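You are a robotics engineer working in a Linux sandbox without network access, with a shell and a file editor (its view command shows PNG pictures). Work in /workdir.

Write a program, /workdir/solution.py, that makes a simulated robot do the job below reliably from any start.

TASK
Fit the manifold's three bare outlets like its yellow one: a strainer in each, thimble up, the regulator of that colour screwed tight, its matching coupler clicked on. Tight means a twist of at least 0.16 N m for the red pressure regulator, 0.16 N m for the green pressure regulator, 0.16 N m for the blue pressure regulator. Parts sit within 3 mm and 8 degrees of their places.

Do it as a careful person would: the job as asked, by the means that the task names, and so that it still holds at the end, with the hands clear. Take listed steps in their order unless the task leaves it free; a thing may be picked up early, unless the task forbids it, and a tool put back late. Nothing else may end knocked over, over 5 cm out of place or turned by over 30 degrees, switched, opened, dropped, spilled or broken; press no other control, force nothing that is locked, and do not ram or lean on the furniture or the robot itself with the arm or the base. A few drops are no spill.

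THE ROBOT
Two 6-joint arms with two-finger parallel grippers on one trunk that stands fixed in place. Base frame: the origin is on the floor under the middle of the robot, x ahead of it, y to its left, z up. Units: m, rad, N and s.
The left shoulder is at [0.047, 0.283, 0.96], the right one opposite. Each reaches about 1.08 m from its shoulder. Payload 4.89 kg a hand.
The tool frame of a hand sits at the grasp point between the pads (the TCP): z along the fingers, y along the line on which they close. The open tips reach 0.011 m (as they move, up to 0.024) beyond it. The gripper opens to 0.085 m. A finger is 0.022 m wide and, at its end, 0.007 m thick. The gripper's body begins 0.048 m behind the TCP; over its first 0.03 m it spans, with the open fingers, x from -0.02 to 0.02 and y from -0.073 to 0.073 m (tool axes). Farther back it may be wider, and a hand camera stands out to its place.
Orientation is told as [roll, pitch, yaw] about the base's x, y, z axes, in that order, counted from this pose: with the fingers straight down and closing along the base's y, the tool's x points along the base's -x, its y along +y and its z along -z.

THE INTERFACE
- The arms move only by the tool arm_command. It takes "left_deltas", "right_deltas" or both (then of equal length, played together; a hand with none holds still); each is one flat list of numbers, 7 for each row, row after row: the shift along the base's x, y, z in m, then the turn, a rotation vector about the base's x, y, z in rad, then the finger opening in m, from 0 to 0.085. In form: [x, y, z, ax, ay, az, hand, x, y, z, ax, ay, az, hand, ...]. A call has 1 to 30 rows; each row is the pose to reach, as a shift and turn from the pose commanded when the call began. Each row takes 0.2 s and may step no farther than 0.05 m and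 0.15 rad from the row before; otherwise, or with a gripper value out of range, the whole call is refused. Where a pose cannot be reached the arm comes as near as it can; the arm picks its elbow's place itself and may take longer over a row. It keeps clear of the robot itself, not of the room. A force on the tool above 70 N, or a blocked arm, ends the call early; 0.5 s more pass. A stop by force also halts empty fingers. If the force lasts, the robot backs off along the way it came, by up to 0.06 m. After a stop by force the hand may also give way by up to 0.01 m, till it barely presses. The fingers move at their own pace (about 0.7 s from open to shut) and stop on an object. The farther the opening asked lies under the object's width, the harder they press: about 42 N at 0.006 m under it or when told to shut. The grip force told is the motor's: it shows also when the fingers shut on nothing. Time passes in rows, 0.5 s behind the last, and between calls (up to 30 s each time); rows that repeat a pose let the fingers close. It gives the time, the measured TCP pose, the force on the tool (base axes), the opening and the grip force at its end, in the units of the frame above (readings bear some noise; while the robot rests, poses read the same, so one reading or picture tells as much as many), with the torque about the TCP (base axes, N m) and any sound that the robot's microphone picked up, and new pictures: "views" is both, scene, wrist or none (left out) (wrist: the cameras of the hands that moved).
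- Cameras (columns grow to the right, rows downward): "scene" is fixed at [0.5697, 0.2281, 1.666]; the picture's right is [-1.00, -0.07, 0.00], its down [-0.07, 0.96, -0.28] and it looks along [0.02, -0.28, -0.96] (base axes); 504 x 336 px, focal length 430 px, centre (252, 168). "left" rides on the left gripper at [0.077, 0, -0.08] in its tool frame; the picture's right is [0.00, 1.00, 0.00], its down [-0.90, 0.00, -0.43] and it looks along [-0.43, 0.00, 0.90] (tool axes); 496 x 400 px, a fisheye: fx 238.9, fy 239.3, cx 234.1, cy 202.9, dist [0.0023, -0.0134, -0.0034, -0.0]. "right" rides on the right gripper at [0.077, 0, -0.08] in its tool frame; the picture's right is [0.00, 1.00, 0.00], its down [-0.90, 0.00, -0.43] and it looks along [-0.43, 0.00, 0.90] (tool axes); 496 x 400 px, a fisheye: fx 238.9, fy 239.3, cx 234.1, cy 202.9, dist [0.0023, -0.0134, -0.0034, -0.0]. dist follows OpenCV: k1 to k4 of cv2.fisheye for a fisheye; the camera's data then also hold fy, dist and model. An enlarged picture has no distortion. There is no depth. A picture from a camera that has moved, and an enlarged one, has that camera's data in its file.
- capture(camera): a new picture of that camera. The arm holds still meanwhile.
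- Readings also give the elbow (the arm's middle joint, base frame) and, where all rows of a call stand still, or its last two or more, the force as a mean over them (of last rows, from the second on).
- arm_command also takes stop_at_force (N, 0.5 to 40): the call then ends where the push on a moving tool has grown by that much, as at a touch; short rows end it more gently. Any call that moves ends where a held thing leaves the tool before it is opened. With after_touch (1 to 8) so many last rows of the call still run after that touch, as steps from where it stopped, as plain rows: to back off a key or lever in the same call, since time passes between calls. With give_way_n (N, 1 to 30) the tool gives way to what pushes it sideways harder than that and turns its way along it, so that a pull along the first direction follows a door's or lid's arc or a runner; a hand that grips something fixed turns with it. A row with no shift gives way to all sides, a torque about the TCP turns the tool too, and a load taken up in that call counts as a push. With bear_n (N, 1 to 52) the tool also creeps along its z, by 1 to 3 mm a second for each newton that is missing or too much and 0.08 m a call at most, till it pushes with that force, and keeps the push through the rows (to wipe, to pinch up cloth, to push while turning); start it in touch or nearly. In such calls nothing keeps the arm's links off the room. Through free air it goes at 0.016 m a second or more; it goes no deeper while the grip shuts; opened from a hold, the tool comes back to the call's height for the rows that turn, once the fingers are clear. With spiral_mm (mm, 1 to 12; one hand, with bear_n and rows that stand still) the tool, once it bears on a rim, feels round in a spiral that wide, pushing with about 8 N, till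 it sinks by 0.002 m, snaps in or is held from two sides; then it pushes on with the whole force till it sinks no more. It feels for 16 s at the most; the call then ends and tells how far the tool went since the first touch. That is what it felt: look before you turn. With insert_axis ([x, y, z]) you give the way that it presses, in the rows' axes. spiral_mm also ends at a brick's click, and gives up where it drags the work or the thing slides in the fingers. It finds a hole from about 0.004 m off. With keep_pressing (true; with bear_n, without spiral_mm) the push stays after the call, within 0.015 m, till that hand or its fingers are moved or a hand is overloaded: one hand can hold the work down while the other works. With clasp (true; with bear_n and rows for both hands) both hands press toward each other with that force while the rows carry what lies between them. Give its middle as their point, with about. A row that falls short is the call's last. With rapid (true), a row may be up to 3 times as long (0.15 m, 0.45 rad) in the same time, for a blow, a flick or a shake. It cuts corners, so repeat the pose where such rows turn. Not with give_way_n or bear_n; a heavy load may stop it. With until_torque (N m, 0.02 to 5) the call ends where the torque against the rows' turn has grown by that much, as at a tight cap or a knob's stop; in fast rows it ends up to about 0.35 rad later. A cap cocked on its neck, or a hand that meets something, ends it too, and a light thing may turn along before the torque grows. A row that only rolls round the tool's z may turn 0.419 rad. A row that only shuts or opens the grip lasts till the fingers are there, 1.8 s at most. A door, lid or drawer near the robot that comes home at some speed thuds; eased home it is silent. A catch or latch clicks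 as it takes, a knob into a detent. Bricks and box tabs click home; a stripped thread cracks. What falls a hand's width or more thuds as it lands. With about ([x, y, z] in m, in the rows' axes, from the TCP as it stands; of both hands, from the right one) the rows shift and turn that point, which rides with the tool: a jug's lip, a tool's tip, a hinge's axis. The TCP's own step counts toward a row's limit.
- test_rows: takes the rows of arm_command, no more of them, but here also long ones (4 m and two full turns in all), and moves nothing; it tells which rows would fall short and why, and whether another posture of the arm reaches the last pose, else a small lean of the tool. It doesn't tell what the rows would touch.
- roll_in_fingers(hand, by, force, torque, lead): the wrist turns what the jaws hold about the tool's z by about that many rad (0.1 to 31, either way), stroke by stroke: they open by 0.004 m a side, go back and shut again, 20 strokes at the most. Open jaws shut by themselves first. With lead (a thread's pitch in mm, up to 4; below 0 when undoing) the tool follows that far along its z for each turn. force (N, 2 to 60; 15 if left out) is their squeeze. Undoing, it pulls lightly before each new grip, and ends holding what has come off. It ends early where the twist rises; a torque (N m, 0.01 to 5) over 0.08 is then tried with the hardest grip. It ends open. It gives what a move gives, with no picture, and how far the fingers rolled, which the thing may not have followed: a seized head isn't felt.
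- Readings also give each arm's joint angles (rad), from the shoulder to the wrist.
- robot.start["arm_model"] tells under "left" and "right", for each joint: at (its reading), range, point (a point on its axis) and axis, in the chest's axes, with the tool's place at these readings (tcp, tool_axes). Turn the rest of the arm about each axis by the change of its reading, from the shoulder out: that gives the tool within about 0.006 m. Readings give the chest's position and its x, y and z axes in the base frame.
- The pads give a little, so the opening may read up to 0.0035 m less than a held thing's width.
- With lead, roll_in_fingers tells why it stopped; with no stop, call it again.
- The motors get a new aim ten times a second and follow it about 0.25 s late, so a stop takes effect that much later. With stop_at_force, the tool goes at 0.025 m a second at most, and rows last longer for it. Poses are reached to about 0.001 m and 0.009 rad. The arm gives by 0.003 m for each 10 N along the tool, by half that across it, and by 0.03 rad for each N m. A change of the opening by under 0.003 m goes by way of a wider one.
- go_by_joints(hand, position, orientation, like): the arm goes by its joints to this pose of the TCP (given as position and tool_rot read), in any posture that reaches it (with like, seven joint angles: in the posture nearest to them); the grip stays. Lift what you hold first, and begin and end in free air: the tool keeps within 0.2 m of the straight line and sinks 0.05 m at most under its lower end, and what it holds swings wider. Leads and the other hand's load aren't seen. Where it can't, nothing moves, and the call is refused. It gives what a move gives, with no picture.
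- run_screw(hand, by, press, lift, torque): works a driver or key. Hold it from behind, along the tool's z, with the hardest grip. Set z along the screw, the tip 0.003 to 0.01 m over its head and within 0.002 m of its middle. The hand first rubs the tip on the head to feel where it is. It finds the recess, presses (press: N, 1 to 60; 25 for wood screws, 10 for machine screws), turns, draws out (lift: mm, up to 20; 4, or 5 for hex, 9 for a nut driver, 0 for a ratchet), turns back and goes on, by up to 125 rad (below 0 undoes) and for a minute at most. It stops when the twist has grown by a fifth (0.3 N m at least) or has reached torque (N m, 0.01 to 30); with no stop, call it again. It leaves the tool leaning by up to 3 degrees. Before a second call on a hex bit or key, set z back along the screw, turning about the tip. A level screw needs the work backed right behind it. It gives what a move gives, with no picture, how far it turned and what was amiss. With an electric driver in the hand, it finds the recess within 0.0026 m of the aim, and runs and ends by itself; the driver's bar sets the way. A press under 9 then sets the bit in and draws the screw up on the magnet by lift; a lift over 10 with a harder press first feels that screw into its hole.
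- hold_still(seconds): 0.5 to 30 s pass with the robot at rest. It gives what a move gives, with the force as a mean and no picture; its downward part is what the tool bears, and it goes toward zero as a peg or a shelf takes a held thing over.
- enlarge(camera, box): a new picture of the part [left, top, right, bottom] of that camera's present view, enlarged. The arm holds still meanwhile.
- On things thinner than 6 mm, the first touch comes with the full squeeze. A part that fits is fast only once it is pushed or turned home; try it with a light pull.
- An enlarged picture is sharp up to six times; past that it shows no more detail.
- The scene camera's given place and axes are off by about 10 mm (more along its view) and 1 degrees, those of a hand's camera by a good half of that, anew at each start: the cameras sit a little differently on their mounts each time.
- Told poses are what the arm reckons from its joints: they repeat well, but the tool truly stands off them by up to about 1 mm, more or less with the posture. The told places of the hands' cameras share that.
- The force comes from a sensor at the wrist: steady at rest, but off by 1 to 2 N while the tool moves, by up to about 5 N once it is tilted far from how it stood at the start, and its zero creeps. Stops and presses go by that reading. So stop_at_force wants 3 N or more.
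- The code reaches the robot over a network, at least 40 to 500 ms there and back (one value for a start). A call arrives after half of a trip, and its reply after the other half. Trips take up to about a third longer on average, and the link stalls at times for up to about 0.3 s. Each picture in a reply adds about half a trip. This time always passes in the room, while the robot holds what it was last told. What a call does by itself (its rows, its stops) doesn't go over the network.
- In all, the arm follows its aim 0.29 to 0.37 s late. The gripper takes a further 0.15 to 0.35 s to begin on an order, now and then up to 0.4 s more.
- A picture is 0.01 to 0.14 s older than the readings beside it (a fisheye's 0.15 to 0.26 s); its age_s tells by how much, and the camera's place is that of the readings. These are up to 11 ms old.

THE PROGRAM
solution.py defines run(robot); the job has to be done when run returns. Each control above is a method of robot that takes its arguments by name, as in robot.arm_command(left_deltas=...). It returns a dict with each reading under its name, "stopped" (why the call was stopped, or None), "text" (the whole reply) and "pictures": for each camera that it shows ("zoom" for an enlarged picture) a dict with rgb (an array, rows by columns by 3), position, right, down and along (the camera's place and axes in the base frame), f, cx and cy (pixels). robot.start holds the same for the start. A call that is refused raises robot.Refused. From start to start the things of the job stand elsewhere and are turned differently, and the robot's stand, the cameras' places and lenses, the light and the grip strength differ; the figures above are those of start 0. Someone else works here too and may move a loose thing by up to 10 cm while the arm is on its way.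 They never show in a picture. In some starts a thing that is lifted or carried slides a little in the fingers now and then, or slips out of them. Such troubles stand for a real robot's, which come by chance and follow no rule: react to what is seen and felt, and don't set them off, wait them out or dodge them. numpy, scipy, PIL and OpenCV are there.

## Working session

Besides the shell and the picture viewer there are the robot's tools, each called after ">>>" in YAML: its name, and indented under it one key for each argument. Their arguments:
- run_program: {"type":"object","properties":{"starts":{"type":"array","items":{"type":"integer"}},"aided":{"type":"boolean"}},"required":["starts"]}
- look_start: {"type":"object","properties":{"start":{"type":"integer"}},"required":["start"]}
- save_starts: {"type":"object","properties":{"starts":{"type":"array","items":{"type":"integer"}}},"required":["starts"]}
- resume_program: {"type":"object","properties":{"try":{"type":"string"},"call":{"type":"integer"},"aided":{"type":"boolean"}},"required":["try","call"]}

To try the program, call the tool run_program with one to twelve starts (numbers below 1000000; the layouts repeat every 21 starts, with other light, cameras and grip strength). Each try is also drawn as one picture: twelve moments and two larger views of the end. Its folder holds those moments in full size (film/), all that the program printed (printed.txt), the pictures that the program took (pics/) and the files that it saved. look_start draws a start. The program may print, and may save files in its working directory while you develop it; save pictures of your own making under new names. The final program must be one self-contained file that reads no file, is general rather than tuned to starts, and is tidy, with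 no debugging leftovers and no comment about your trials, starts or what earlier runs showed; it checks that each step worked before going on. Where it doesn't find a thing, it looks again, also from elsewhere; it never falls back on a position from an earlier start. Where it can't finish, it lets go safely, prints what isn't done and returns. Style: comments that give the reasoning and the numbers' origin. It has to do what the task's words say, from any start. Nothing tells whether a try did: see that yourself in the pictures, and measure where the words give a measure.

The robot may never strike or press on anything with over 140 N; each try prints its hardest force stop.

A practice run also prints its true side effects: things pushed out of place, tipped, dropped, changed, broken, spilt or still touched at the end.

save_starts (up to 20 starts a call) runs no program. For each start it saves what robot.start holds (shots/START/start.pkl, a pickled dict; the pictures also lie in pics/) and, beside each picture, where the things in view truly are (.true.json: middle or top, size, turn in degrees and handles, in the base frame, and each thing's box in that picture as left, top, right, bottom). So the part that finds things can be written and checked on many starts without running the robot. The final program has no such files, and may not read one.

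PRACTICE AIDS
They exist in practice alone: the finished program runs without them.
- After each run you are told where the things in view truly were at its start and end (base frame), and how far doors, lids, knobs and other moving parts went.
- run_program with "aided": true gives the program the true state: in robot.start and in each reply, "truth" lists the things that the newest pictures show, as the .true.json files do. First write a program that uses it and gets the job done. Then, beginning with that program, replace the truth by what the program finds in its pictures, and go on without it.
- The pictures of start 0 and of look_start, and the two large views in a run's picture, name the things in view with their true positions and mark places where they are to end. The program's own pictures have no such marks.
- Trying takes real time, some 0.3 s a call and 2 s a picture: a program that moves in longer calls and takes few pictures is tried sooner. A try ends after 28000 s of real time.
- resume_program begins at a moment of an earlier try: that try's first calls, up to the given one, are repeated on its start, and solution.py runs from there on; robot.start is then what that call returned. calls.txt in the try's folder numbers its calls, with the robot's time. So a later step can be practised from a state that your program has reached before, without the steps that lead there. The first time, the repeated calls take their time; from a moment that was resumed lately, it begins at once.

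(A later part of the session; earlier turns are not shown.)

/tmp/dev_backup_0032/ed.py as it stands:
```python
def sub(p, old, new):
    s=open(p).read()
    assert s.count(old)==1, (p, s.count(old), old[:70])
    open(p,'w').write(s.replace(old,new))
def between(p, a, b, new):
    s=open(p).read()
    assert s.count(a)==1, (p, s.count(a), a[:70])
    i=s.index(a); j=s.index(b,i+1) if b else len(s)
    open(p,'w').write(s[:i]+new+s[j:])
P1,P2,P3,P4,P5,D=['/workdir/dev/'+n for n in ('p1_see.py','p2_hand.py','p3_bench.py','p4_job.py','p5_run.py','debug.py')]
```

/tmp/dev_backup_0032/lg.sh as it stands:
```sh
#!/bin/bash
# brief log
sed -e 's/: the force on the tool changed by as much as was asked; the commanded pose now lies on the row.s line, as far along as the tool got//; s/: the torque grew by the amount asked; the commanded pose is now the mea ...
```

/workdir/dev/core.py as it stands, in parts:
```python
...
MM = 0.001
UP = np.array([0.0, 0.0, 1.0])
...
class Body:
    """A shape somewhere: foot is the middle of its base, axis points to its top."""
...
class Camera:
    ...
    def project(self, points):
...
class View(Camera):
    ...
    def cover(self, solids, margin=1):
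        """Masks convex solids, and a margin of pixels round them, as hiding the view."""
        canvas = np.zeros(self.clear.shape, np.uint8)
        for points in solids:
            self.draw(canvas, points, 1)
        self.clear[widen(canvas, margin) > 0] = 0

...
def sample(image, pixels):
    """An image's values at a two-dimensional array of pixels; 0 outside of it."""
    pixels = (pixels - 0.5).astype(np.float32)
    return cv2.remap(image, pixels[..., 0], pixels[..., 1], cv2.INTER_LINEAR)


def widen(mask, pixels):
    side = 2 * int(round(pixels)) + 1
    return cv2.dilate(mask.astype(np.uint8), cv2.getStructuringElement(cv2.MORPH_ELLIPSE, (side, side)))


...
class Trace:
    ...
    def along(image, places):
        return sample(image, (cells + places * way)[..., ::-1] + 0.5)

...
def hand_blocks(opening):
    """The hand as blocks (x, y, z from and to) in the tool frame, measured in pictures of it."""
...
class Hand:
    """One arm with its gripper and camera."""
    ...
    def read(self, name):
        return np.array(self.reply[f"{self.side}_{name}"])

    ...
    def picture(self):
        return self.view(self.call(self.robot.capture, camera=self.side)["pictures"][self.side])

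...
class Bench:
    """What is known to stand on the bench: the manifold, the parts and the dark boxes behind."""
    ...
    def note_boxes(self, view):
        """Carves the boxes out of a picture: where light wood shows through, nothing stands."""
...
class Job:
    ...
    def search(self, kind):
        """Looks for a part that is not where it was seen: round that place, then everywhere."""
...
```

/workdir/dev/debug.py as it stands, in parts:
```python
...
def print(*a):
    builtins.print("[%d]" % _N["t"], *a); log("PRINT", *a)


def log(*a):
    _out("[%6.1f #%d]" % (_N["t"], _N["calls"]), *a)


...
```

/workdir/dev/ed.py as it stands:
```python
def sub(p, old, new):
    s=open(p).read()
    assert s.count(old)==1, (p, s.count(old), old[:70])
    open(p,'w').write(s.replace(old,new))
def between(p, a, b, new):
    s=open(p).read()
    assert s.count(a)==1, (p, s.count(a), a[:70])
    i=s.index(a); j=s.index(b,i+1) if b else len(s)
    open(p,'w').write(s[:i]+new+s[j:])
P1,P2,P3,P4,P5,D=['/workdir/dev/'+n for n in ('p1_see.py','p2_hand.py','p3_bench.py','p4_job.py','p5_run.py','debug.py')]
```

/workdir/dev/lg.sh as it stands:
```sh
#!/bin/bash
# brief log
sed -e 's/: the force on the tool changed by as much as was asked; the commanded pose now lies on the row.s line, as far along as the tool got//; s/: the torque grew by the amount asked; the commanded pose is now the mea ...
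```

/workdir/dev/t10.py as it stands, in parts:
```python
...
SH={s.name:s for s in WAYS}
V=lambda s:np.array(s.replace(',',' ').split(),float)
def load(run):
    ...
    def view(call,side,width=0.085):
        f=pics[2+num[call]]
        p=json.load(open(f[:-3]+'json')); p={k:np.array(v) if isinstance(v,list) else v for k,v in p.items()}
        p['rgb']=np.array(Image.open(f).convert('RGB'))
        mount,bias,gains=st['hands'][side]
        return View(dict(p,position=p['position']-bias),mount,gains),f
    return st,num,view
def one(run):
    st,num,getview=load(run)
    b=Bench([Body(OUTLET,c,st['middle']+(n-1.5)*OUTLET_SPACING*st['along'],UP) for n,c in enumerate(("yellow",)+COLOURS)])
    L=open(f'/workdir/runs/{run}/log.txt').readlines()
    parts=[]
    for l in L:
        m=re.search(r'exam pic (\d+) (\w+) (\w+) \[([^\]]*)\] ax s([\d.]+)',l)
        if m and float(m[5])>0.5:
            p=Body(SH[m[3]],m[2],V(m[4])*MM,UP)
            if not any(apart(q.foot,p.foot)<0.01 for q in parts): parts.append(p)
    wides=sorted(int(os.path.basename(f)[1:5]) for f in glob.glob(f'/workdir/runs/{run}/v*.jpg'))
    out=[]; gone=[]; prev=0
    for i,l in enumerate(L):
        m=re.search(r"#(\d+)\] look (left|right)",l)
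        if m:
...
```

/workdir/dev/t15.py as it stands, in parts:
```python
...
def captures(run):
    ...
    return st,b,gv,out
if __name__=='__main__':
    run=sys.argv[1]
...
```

View /workdir/pics/m.png

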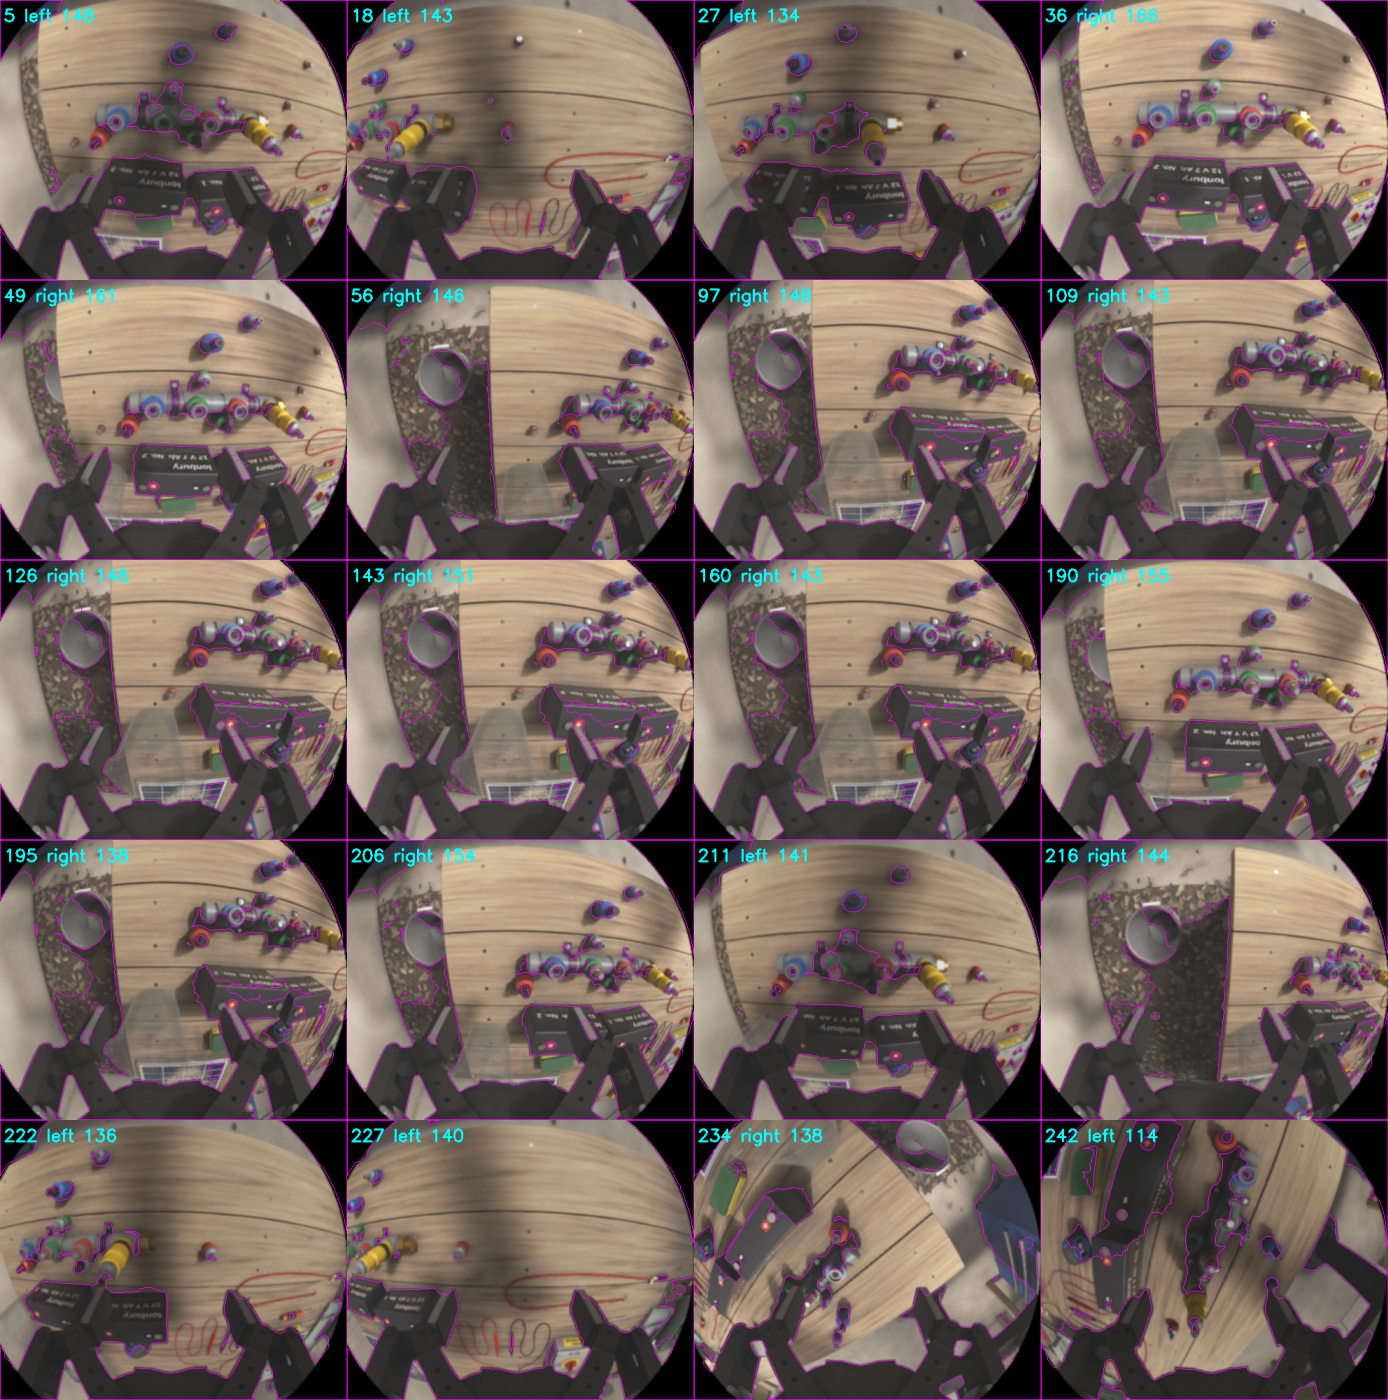

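```bash
cd /workdir/dev; cat > t16.py <<'E'
from t15 import *
import matplotlib
E
python3 -c "import matplotlib" 2>&1; cat > t16.py <<'E'
from t15 import *
tiles=[]
for run,k in [('029_start61',6),('029_start61',1),('028_start50',2),('028_start52',2),('028_start55',4),('028_start58',1),('027_start45',2),('026_start30',4)]:
    if not os.path.exists('/workdir/runs/'+run): print('no',run); continue
    st,b,gv,caps=captures(run)
    n,side=caps[k]; v,f=gv(n,side)
    rgb=cv2.GaussianBlur(v.rgb,(0,0),1.0)
    r,g,bl=cv2.split(rgb+3)
    ratio=r/bl
    im=np.clip(v.rgb[:,:,::-1],0,255).astype(np.uint8)
    pal=np.array([[0,0,0],[255,0,0],[255,255,0],[0,200,0],[0,255,255],[0,128,255],[255,255,255]],np.uint8)
    h=pal[np.digitize(ratio,[1.05,1.10,1.15,1.2,1.25,1.3])]
    tiles+= [cv2.resize(x,None,fx=0.75,fy=0.75,interpolation=cv2.INTER_AREA) for x in (im,h)]
while len(tiles)%4: tiles.append(tiles[0]*0)
cv2.imwrite('/workdir/pics/m.png',np.vstack([np.hstack(tiles[i:i+4]) for i in range(0,len(tiles),4)]))
E
python3 t16.py
```

```text
Traceback (most recent call last):
  File "<string>", line 1, in <module>
    import matplotlib
ModuleNotFoundError: No module named 'matplotlib'
```

View /workdir/pics/m.png

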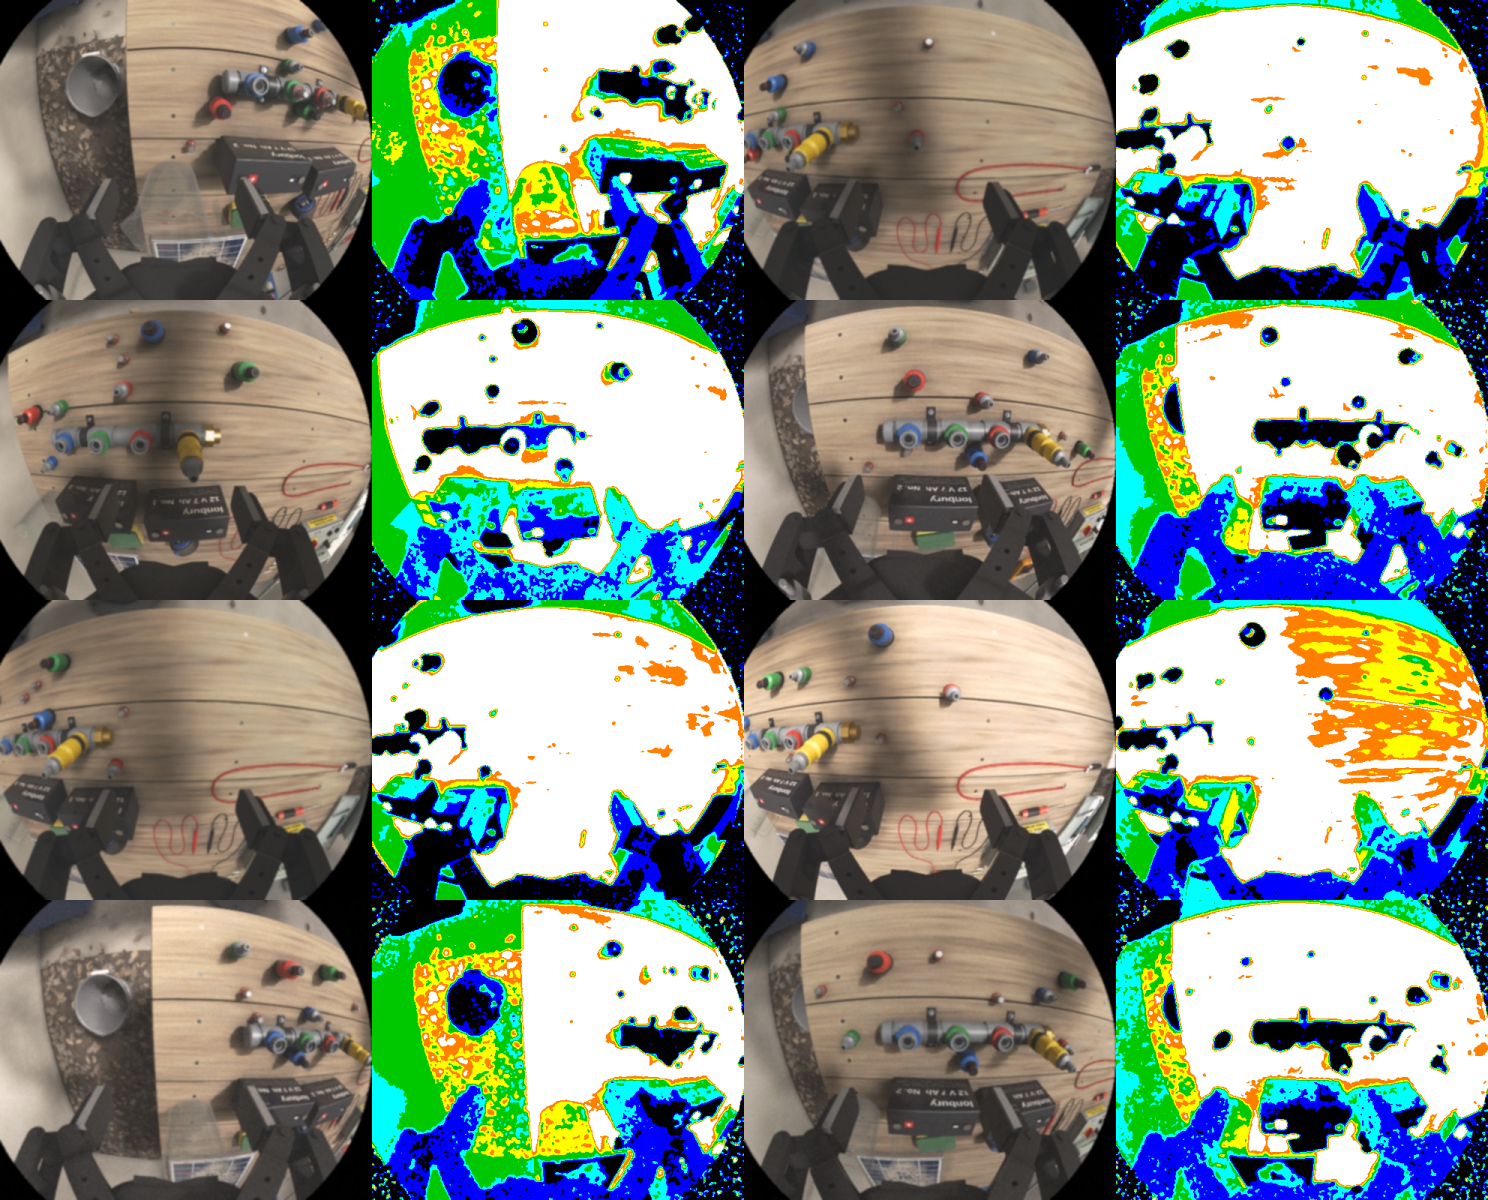

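```bash
cd /workdir/dev; cat > t17.py <<'E'
from t15 import *
def note(self, view):
    red, _, blue = cv2.split(cv2.GaussianBlur(view.rgb, (0, 0), 1.0) + 3)
    dull = (red < 1.28 * blue) & (red < 200) & (view.paint["green"] + view.paint["blue"] < 0.3)
    dull = 1 - widen(1 - widen(dull, 5), 5).astype(np.float32)
    for height in (0.0, 0.04, 0.08):
        pixels = view.project(self.cells + height * UP)
        self.seen_dark |= sample(dull * view.clear, pixels) > 0.5
        self.seen_through |= sample((1 - dull) * view.clear, pixels) > 0.5
def fingers(v):
    # cover the fingers as Hand.view does: camera frame is fixed on the tool
    told=np.column_stack([v.picture[k] for k in ("right","down","along")])
    C=np.array([[0,1,0],[-0.9,0,-0.43],[-0.43,0,0.9]]).T; C/=np.linalg.norm(C,axis=0)
    R=told@C.T; p=v.picture['position']-R@[0.077,0,-0.08]
    v.cover(p+np.array(list(itertools.product(*blk)))@R.T for blk in hand_blocks(0.085)[0])
def pic(b):
    dark=(b.seen_dark&~b.seen_through).astype(np.uint8); box=cv2.morphologyEx(dark,cv2.MORPH_OPEN,np.ones((5,5)))
    im=np.full((*dark.shape,3),255,np.uint8); im[dark>0]=180; im[box>0]=0; im[~b.seen_dark&~b.seen_through]=(255,200,200)
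    im=im.transpose(1,0,2)[::-1]
    if b.along@np.cross(b.behind,UP)<0: im=im[:,::-1]
    im=cv2.resize(im,None,fx=2,fy=2,interpolation=cv2.INTER_NEAREST); im[:1]=(0,0,255); im[:,:1]=(0,0,255)
    return im
def one(run):
    st,b,gv,caps=captures(run); old=Bench(list(b.outlets.values())); row=[]
    L=open(f'/workdir/runs/{run}/log.txt').read()
    first=int(re.search(r"#(\d+)\] (=== FIT|PRINT relay|== relay)",L)[1])
    cal=[int(x) for x in re.findall(r"#(\d+)\] calibrated",L)]
    caps=[(n,s) for n,s in caps if n>cal[0] and not any(0<c-n<13 for c in cal)]
    for phase in (0,1):
        for n,side in caps:
            if (n>first)==phase:
                v,f=gv(n,side); fingers(v); note(b,v); old.note_boxes(v)
        row+=[pic(old),pic(b)]
    row=np.hstack(row); cv2.putText(row,'%s %d'%(run[4:],len(caps)),(3,55),0,0.4,(255,0,0),1)
    return row
if __name__=='__main__':
    runs=[os.path.basename(r) for r in sorted(glob.glob('/workdir/runs/'+sys.argv[1]))]
    with Pool(2) as P: rows=P.map(one,runs)
    cv2.imwrite('/workdir/pics/m.png',np.vstack(rows))
E
time python3 t17.py '02[89]_*'
```

```text
real	0m4.689s
user	0m7.550s
sys	0m0.515s
```

View /workdir/pics/m.png

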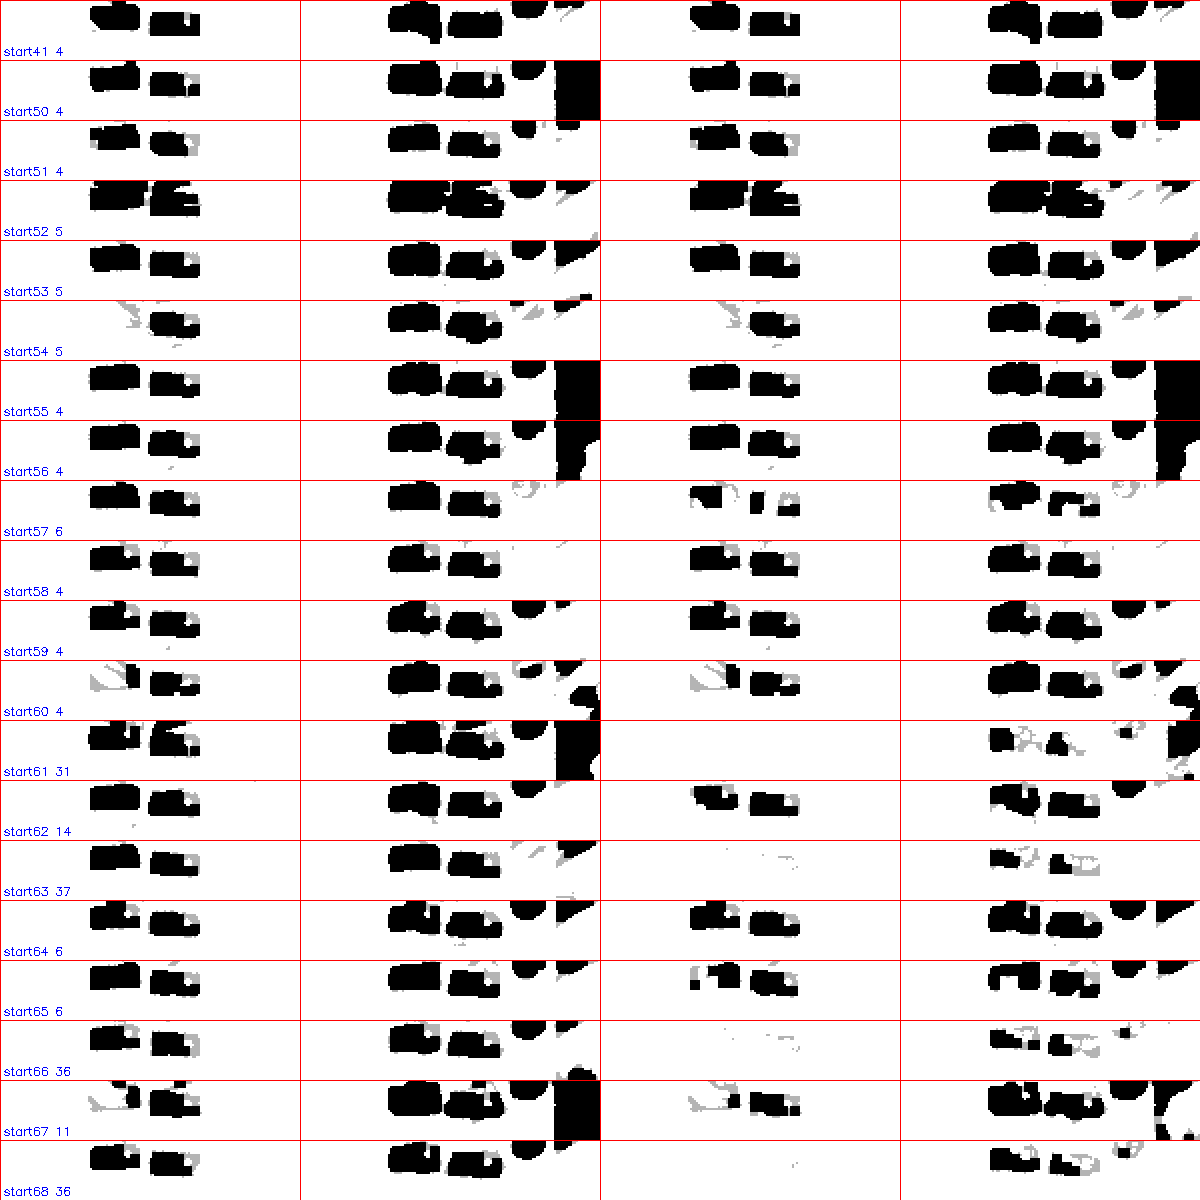

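```bash
cd /workdir/dev; python3 - <<'E'
from ed import *
between('t17.py',"    for height in (0.0, 0.04, 0.08):","def fingers",'''    pixels = [view.project(self.cells + height * UP) for height in (0.0, 0.04, 0.08)]
    free = np.any([sample((1 - dull) * view.clear, level) > 0.5 for level in pixels], axis=0)
    blocked = np.any([sample(dull * view.clear, level) > 0.5 for level in pixels], axis=0)
    self.votes = getattr(self, "votes", 0) + np.where(free, -W, blocked)
    self.seen_dark = self.votes > 0; self.seen_through = self.votes <= 0
''')
sub('t17.py',"def note(","W=float(sys.argv[2])\ndef note(")
E
python3 t17.py '02[89]_*' 2; cp ../pics/m.png ../pics/m2.png; python3 t17.py '02[89]_*' 4; python3 - <<'E'
import cv2,numpy as np
a=cv2.imread('/workdir/pics/m2.png'); b=cv2.imread('/workdir/pics/m.png')
cv2.imwrite('/workdir/pics/m.png',np.hstack([a[:,:40*3],a[:,300:600],a[:,900:],b[:,300:600],b[:,900:]]))
E
```

```text
(no output)
```

View /workdir/pics/m.png

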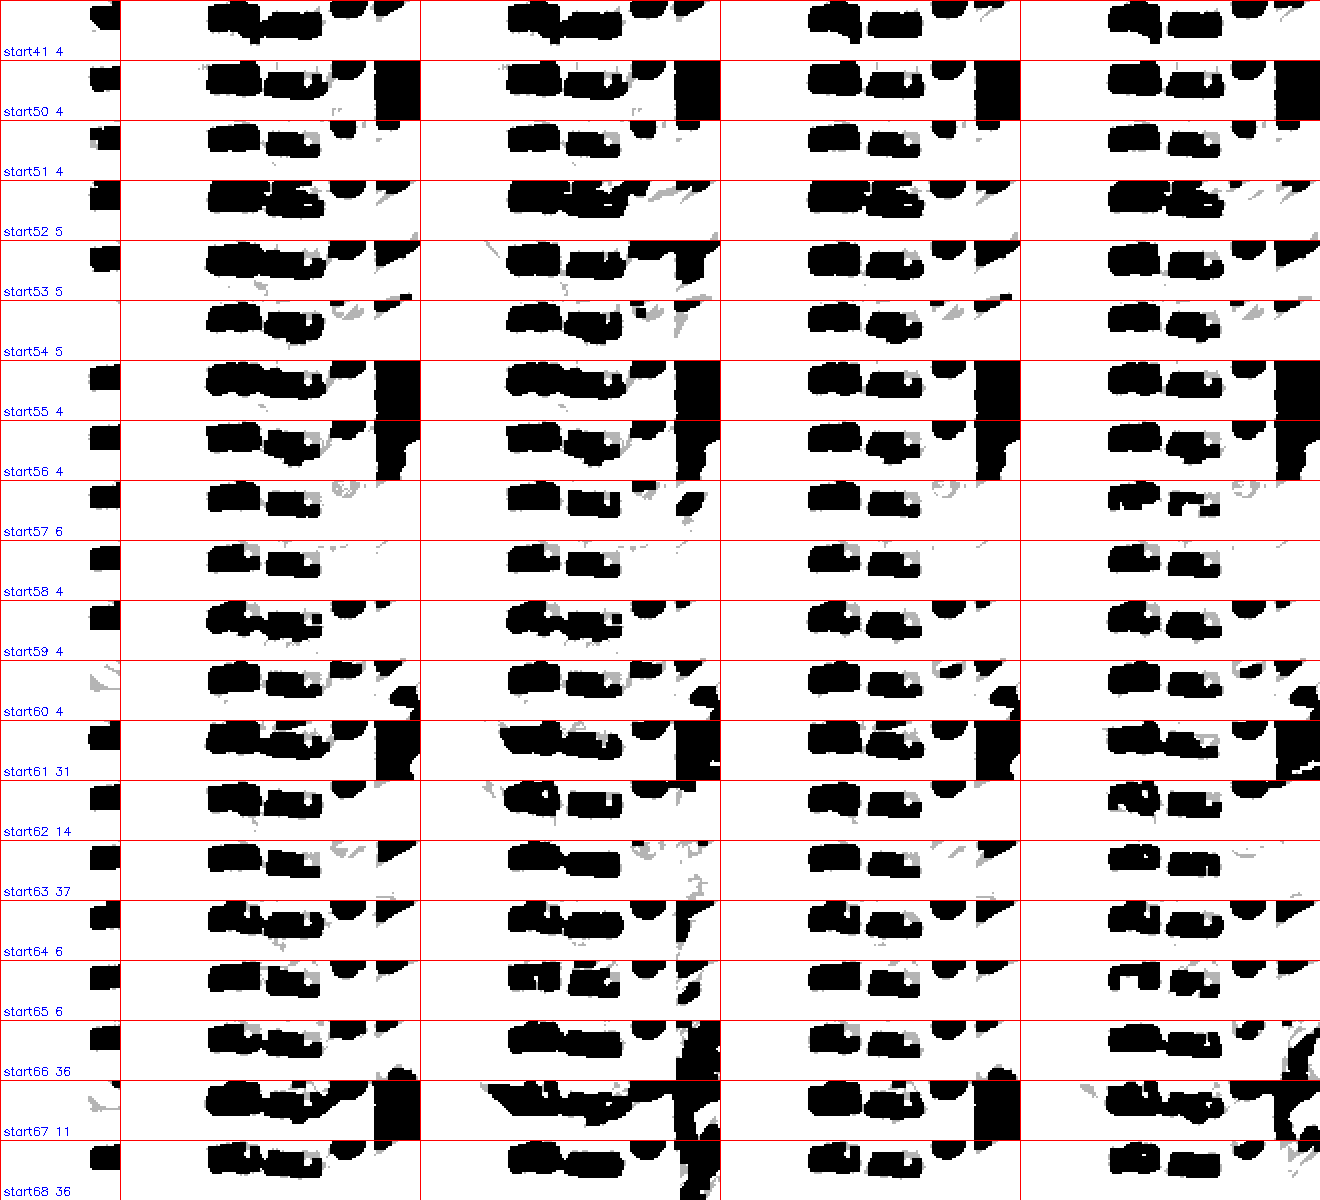

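```bash
cd /workdir/dev; cat > t18.py <<'E'
import sys; sys.argv=['','',4]
from t17 import *
tiles=[]
for run in ('028_start41','028_start56','028_start59','029_start67'):
    st,b,gv,caps=captures(run)
    L=open(f'/workdir/runs/{run}/log.txt').read()
    cal=[int(x) for x in re.findall(r"#(\d+)\] calibrated",L)]
    caps=[(n,s) for n,s in caps if n>cal[0] and not any(0<c-n<13 for c in cal)][:4]
    for n,side in caps:
        view,f=gv(n,side); fingers(view)
        red, _, blue = cv2.split(cv2.GaussianBlur(view.rgb, (0, 0), 1.0) + 3)
        dull = (red < 1.28 * blue) & (red < 200) & (view.paint["green"] + view.paint["blue"] < 0.3)
        dull = 1 - widen(1 - widen(dull, 5), 5).astype(np.float32)
        im=np.clip(view.rgb[:,:,::-1]*1.3,0,255).astype(np.uint8).copy()
        cs,_=cv2.findContours((dull*view.clear).astype(np.uint8),cv2.RETR_LIST,cv2.CHAIN_APPROX_NONE); cv2.drawContours(im,cs,-1,(255,0,255),1)
        tiles.append(cv2.resize(im[80:360],None,fx=0.8,fy=0.8,interpolation=cv2.INTER_AREA))
cv2.imwrite('/workdir/pics/m.png',np.vstack([np.hstack(tiles[i:i+4]) for i in range(0,len(tiles),4)]))
E
python3 t18.py
```

```text
(no output)
```

View /workdir/pics/m.png

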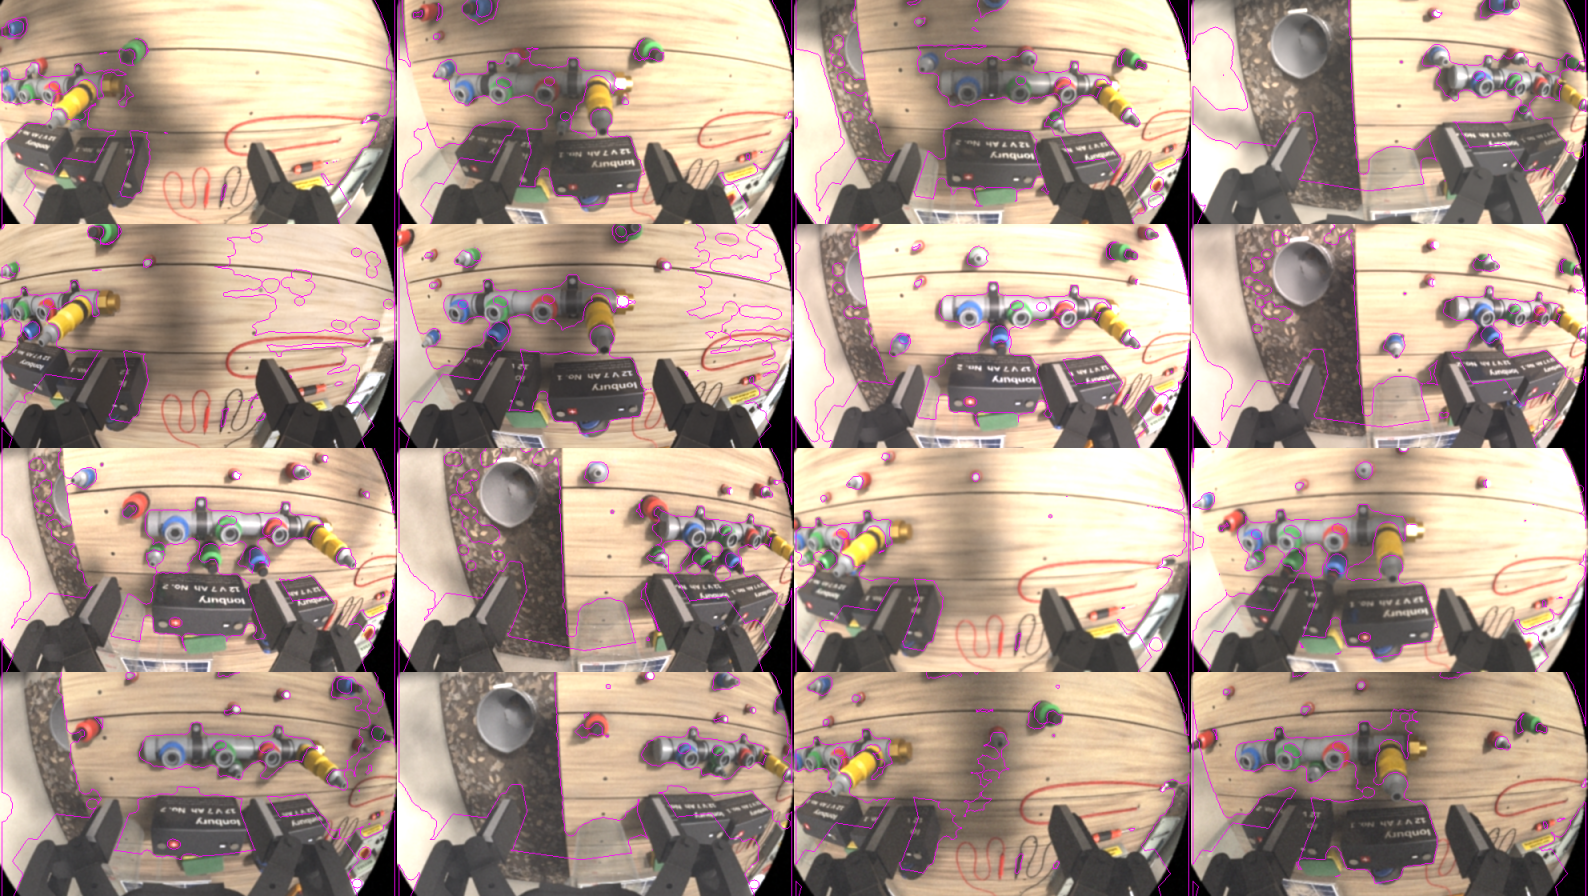

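```bash
cd /workdir/dev; cat > t17.py <<'E'
from t15 import *
W=4; RATIO=float(sys.argv[2]); LONG=int(sys.argv[3])
def note(self, view):
    red, _, blue = cv2.split(cv2.GaussianBlur(view.rgb, (0, 0), 1.0))
    wood = ((red > RATIO * blue) | (red > 200)) & (sum(view.paint.values()) < 0.3)
    wood = widen(1 - widen(~wood, 3), 3).astype(np.float32)
    pixels = [view.project(self.cells + height * UP) for height in (0.0, 0.04, 0.08)]
    free = np.any([sample(wood * view.clear, level) > 0.5 for level in pixels], axis=0)
    seen = np.any([sample(view.clear, level) > 0.5 for level in pixels], axis=0)
    self.votes = getattr(self, "votes", 0) + np.where(free, -W, seen)
def fingers(v):
    told=np.column_stack([v.picture[k] for k in ("right","down","along")])
    C=np.array([[0,1,0],[-0.9,0,-0.43],[-0.43,0,0.9]]).T; C/=np.linalg.norm(C,axis=0)
    R=told@C.T; p=v.picture['position']-R@[0.077,0,-0.08]
    v.cover(p+np.array(list(itertools.product(*blk)))@R.T for blk in hand_blocks(0.085)[0])
def pic(b,dark,k,parts):
    dark=dark.astype(np.uint8); box=cv2.morphologyEx(dark,cv2.MORPH_OPEN,np.ones(k))
    im=np.full((*dark.shape,3),255,np.uint8); im[dark>0]=180; im[box>0]=0
    im=im.transpose(1,0,2)
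    im=cv2.resize(im,None,fx=3,fy=3,interpolation=cv2.INTER_NEAREST)
    for p in parts:
        d=p.foot-b.middle; cv2.circle(im,(int(((d@b.along+0.45)/0.006+0.5)*3),int(((d@b.behind-0.04)/0.006+0.5)*3)),int(p.shape.radius/0.002),(0,160,0),1)
    im=im[::-1,90:-30].copy(); im[:1]=(0,0,255); im[:,:1]=(0,0,255)
    return im
def one(run):
    st,b,gv,caps=captures(run); old=Bench(list(b.outlets.values())); row=[]
    L=open(f'/workdir/runs/{run}/log.txt').read()
    first=int(re.search(r"#(\d+)\] (=== FIT|PRINT relay|== relay)",L)[1])
    cal=[int(x) for x in re.findall(r"#(\d+)\] calibrated",L)]
    caps=[(n,s) for n,s in caps if n>cal[0] and not any(0<c-n<13 for c in cal)]
    parts=[Body(SH[m[3]],m[2],V(m[4])*MM,UP) for m in re.finditer(r'exam pic (\d+) (\w+) (\w+) \[([^\]]*)\] ax s([\d.]+)',L) if float(m[5])>0.5]
    for phase in (0,1):
        for n,side in caps:
            if (n>first)==phase:
                v,f=gv(n,side); fingers(v); note(b,v); old.note_boxes(v)
        if phase==0: row+=[pic(old,old.seen_dark&~old.seen_through,(5,5),parts)]
        row+=[pic(b,b.votes>0,(LONG,5),parts)]
    row=np.hstack(row); cv2.putText(row,'%s %d'%(run[9:],len(caps)),(3,15),0,0.4,(255,0,0),1)
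    return row
if __name__=='__main__':
    runs=[os.path.basename(r) for r in sorted(glob.glob('/workdir/runs/'+sys.argv[1]))]
    with Pool(2) as P: rows=P.map(one,runs)
    cv2.imwrite('/workdir/pics/m.png',np.vstack(rows))
E
python3 t17.py '02[89]_*' 1.26 11
```

```text
(no output)
```

View /workdir/pics/m.png

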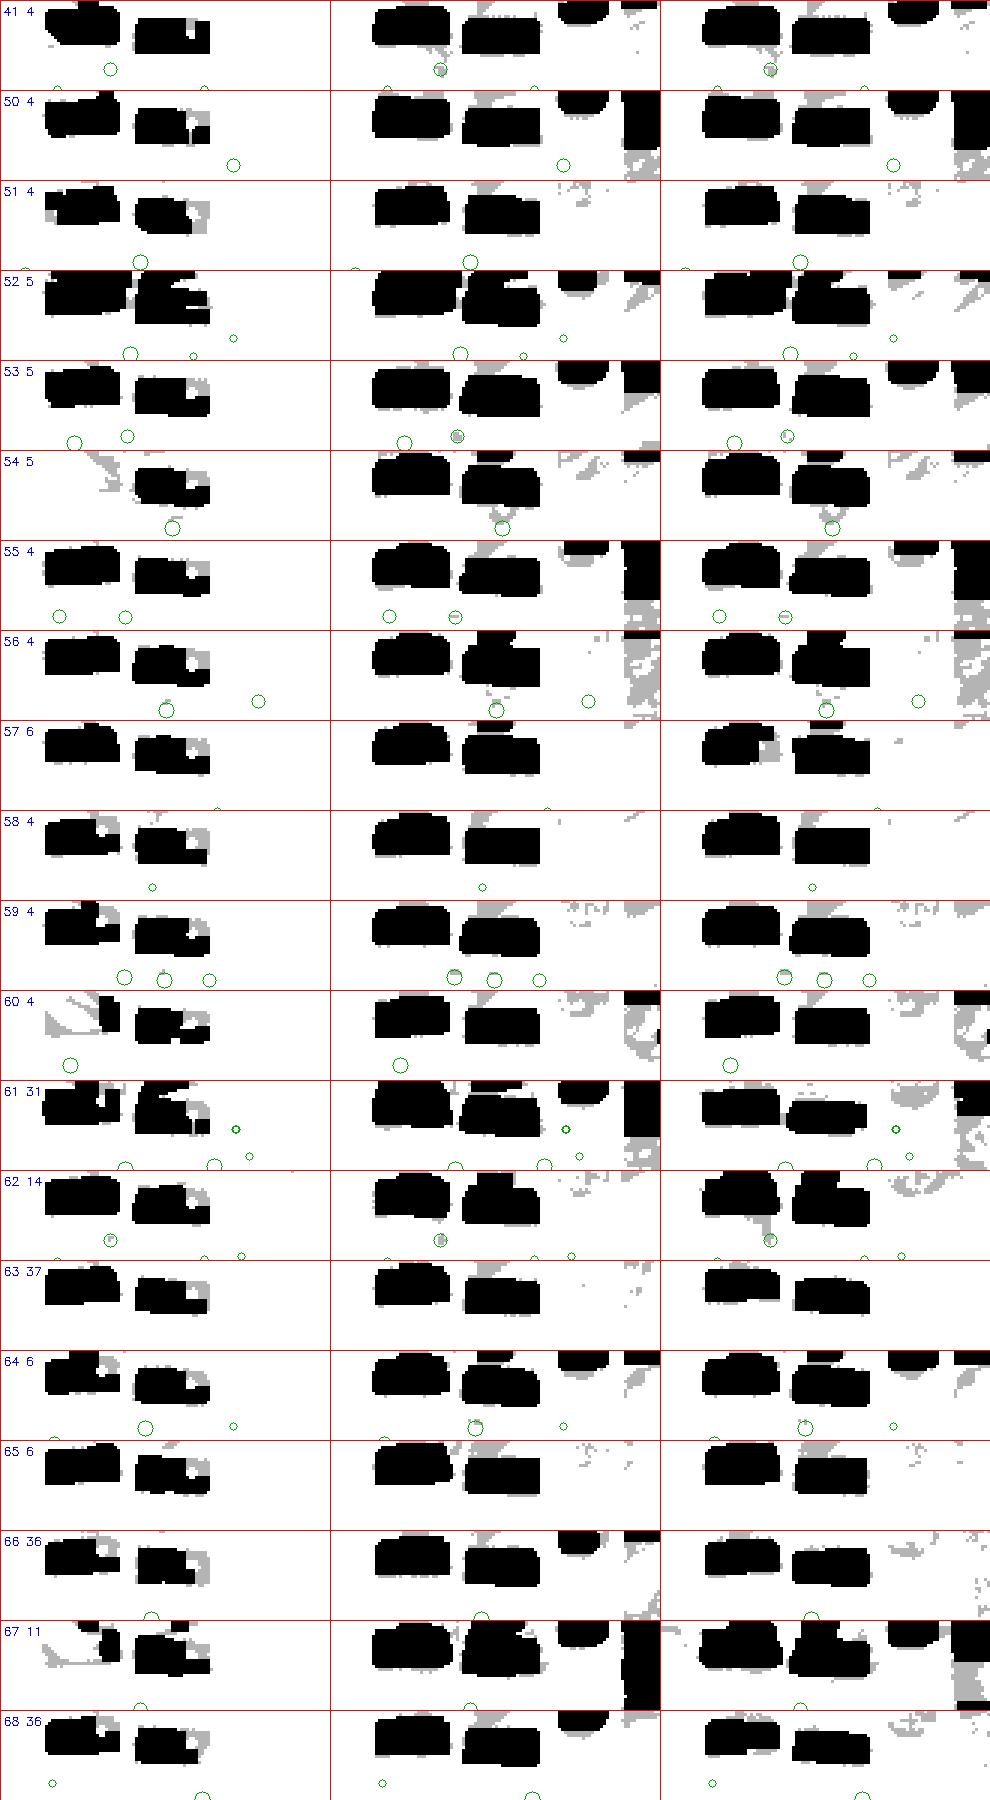

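```bash
cd /workdir; dev/lg.sh 029_start61 | grep -v " cal pic" | grep -v "exam pic" | sed -n 268,345p | grep -v "^right_\|^chest\|joint\|elbow" | cut -c1-420; sed -n 340,348p runs/029_start61/calls.txt
```

```text
[ 500.0 #328]    close pic 328 green regulator [822.3   0.8 782.3] ax[-0.03 -0.    1.  ] s0.13 c0.48 d[-3.  -3.5  0. ]
[ 504.7 #330]    close pic 330 green regulator [824.2   8.1 782.3] ax[-0.02  0.04  1.  ] s0.11 c0.48 d[-1.1  3.8  0. ]
[ 504.7 #330] TROUBLE in review no regulator stands on the outlet
[ 504.7 #330] TROUBLE in fit no regulator stands on the outlet
[ 504.7 #330] PRINT The regulator for the green outlet: no regulator stands on the outlet.
[ 504.7 #330] == recover
[ 507.0 #331] == search [(<<run_path>.Shape object at 0x7f7f536e11d0>, 'red')]
[ 510.3 #334] look left rc(842,303); br(718,29); gc(783,18); bc(667,107)
[ 510.3 #338] look left rc(842,303); br(718,29); gc(783,18); bc(667,107); gr(923,124); rr(911,-7)
[ 510.3 #338] PRINT relay green regulator [922.9 123.8 738.6] ax[ 0.36 -0.93 -0.05] s0.72
[ 510.3 #338] == relay ['green regulator [922.9 123.8 738.6] ax[ 0.36 -0.93 -0.05] s0.72']
[ 510.3 #338] == pick ['green regulator [922.9 123.8 738.6] ax[ 0.36 -0.93 -0.05] s0.72', 'left cost 11.2 h32 tilt 0.20 aside 6 yaws 0.37 0.37']
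[ 518.3 #340] look left rc(842,303); br(718,29); gc(783,18); bc(667,107); gr(923,124); rr(911,-7)
[ 518.3 #341]    close pic 341 green regulator [923.  124.1 738.6] ax[ 0.36 -0.93 -0.05] s0.66 c0.96 d[0.1 0.3 0. ]
[ 522.1 #343] GO FAILED from Pose(position=array([0.9247, 0.0902, 0.8387]), yaw=0.37, tilt=0.19) goals (Pose(position=array([0.9247, 0.0901, 0.79  ]), yaw=0.37, tilt=0.2),) now Pose(position=array([0.9261, 0.0877, 0.7999]), yaw=0.37, tilt=0.20) time_s: 522.1
left_position: [0.9261, 0.0877, 0.7999]
left_tool_rot: [-0.016, -0.204, 0.375]
left_force: [5.6, -11.0, 33.3]
left_mean force: [5.46, -10.26, 32.54]
left_wrist_torque: [-0.94, 0.03, 0.05]
left_width: 0.0763
left_finger_force: 0.1
[ 522.1 #343] TROUBLE in pick the left hand did not get there (out of reach)
[ 522.1 #343] TROUBLE in pick the left hand did not get there (out of reach)
[ 522.1 #343] TROUBLE in relay the left hand did not get there (out of reach)
[ 522.1 #343] TROUBLE in relay the left hand did not get there (out of reach)
[ 522.1 #343] PRINT The regulator for the green outlet: the left hand did not get there (out of reach).
[ 522.1 #343] == recover
[ 529.7 #344] PRINT relay red regulator [910.7  -7.5 738.4] ax[ 0.03 -1.   -0.05] s0.56
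[ 529.7 #344] == relay ['red regulator [910.7  -7.5 738.4] ax[ 0.03 -1.   -0.05] s0.56']
[ 529.7 #344] == pick ['red regulator [910.7  -7.5 738.4] ax[ 0.03 -1.   -0.05] s0.56', 'right cost 7.5 h32 tilt 0.20 aside 0 yaws 0.03 0.03']
[ 535.1 #345] GO FAILED from Pose(position=array([0.9256, 0.0906, 0.8107]), yaw=0.36, tilt=0.20) goals (Pose(position=array([0.9256, 0.0906, 0.9162]), yaw=0.36, tilt=0.20), Pose(position=array([0.45, 0.45, 1.1 ]), yaw=0.0, tilt=0.0)) now Pose(position=array([0.4469, 0.4525, 1.0666]), yaw=0.00, tilt=-0.00) time_s: 535.1
left_position: [0.4469, 0.4525, 1.0666]
left_tool_rot: [0.018, 0.004, 0.002]
left_force: [0.2, 0.9, 0.5]
left_mean force: [-0.69, 1.22, 0.58]
left_wrist_torque: [-0.12, 0.01, -0.03]
left_width: 0.0851
left_finger_force: 0.0
[ 535.1 #345] TROUBLE in pick the left hand did not get there (out of reach)
[ 535.1 #345] TROUBLE in pick the left hand did not get there (out of reach)
[ 535.1 #345] TROUBLE in relay the left hand did not get there (out of reach)
[ 535.1 #345] TROUBLE in relay the left hand did not get there (out of reach)
[ 535.1 #345] PRINT The regulator for the red outlet: the left hand did not get there (out of reach).
[ 535.1 #345] == recover
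[ 536.6 #346] PRINT relay green regulator [923.  124.1 738.6] ax[ 0.36 -0.93 -0.05] s0.72
[ 536.6 #346] == relay ['green regulator [923.  124.1 738.6] ax[ 0.36 -0.93 -0.05] s0.72']
[ 536.6 #346] == pick ['green regulator [923.  124.1 738.6] ax[ 0.36 -0.93 -0.05] s0.72', 'left cost 11.2 h32 tilt 0.20 aside 6 yaws 0.37 0.37']
[ 541.8 #348] look left rc(842,303); br(718,29); gc(783,18); bc(667,107); gr(923,124); rr(911,-7)
[ 541.8 #349]    close pic 349 green regulator [922.1 129.2 738.6] ax[ 0.36 -0.93 -0.05] s0.16 c0.84 d[-0.9  5.2 -0. ]
340 518.5 s enlarge
341 518.8 s enlarge
342 520.7 s arm_command
343 522.1 s arm_command
344 529.7 s arm_command
345 535.1 s arm_command
346 536.6 s arm_command
347 541.8 s arm_command
348 542.0 s enlarge
```

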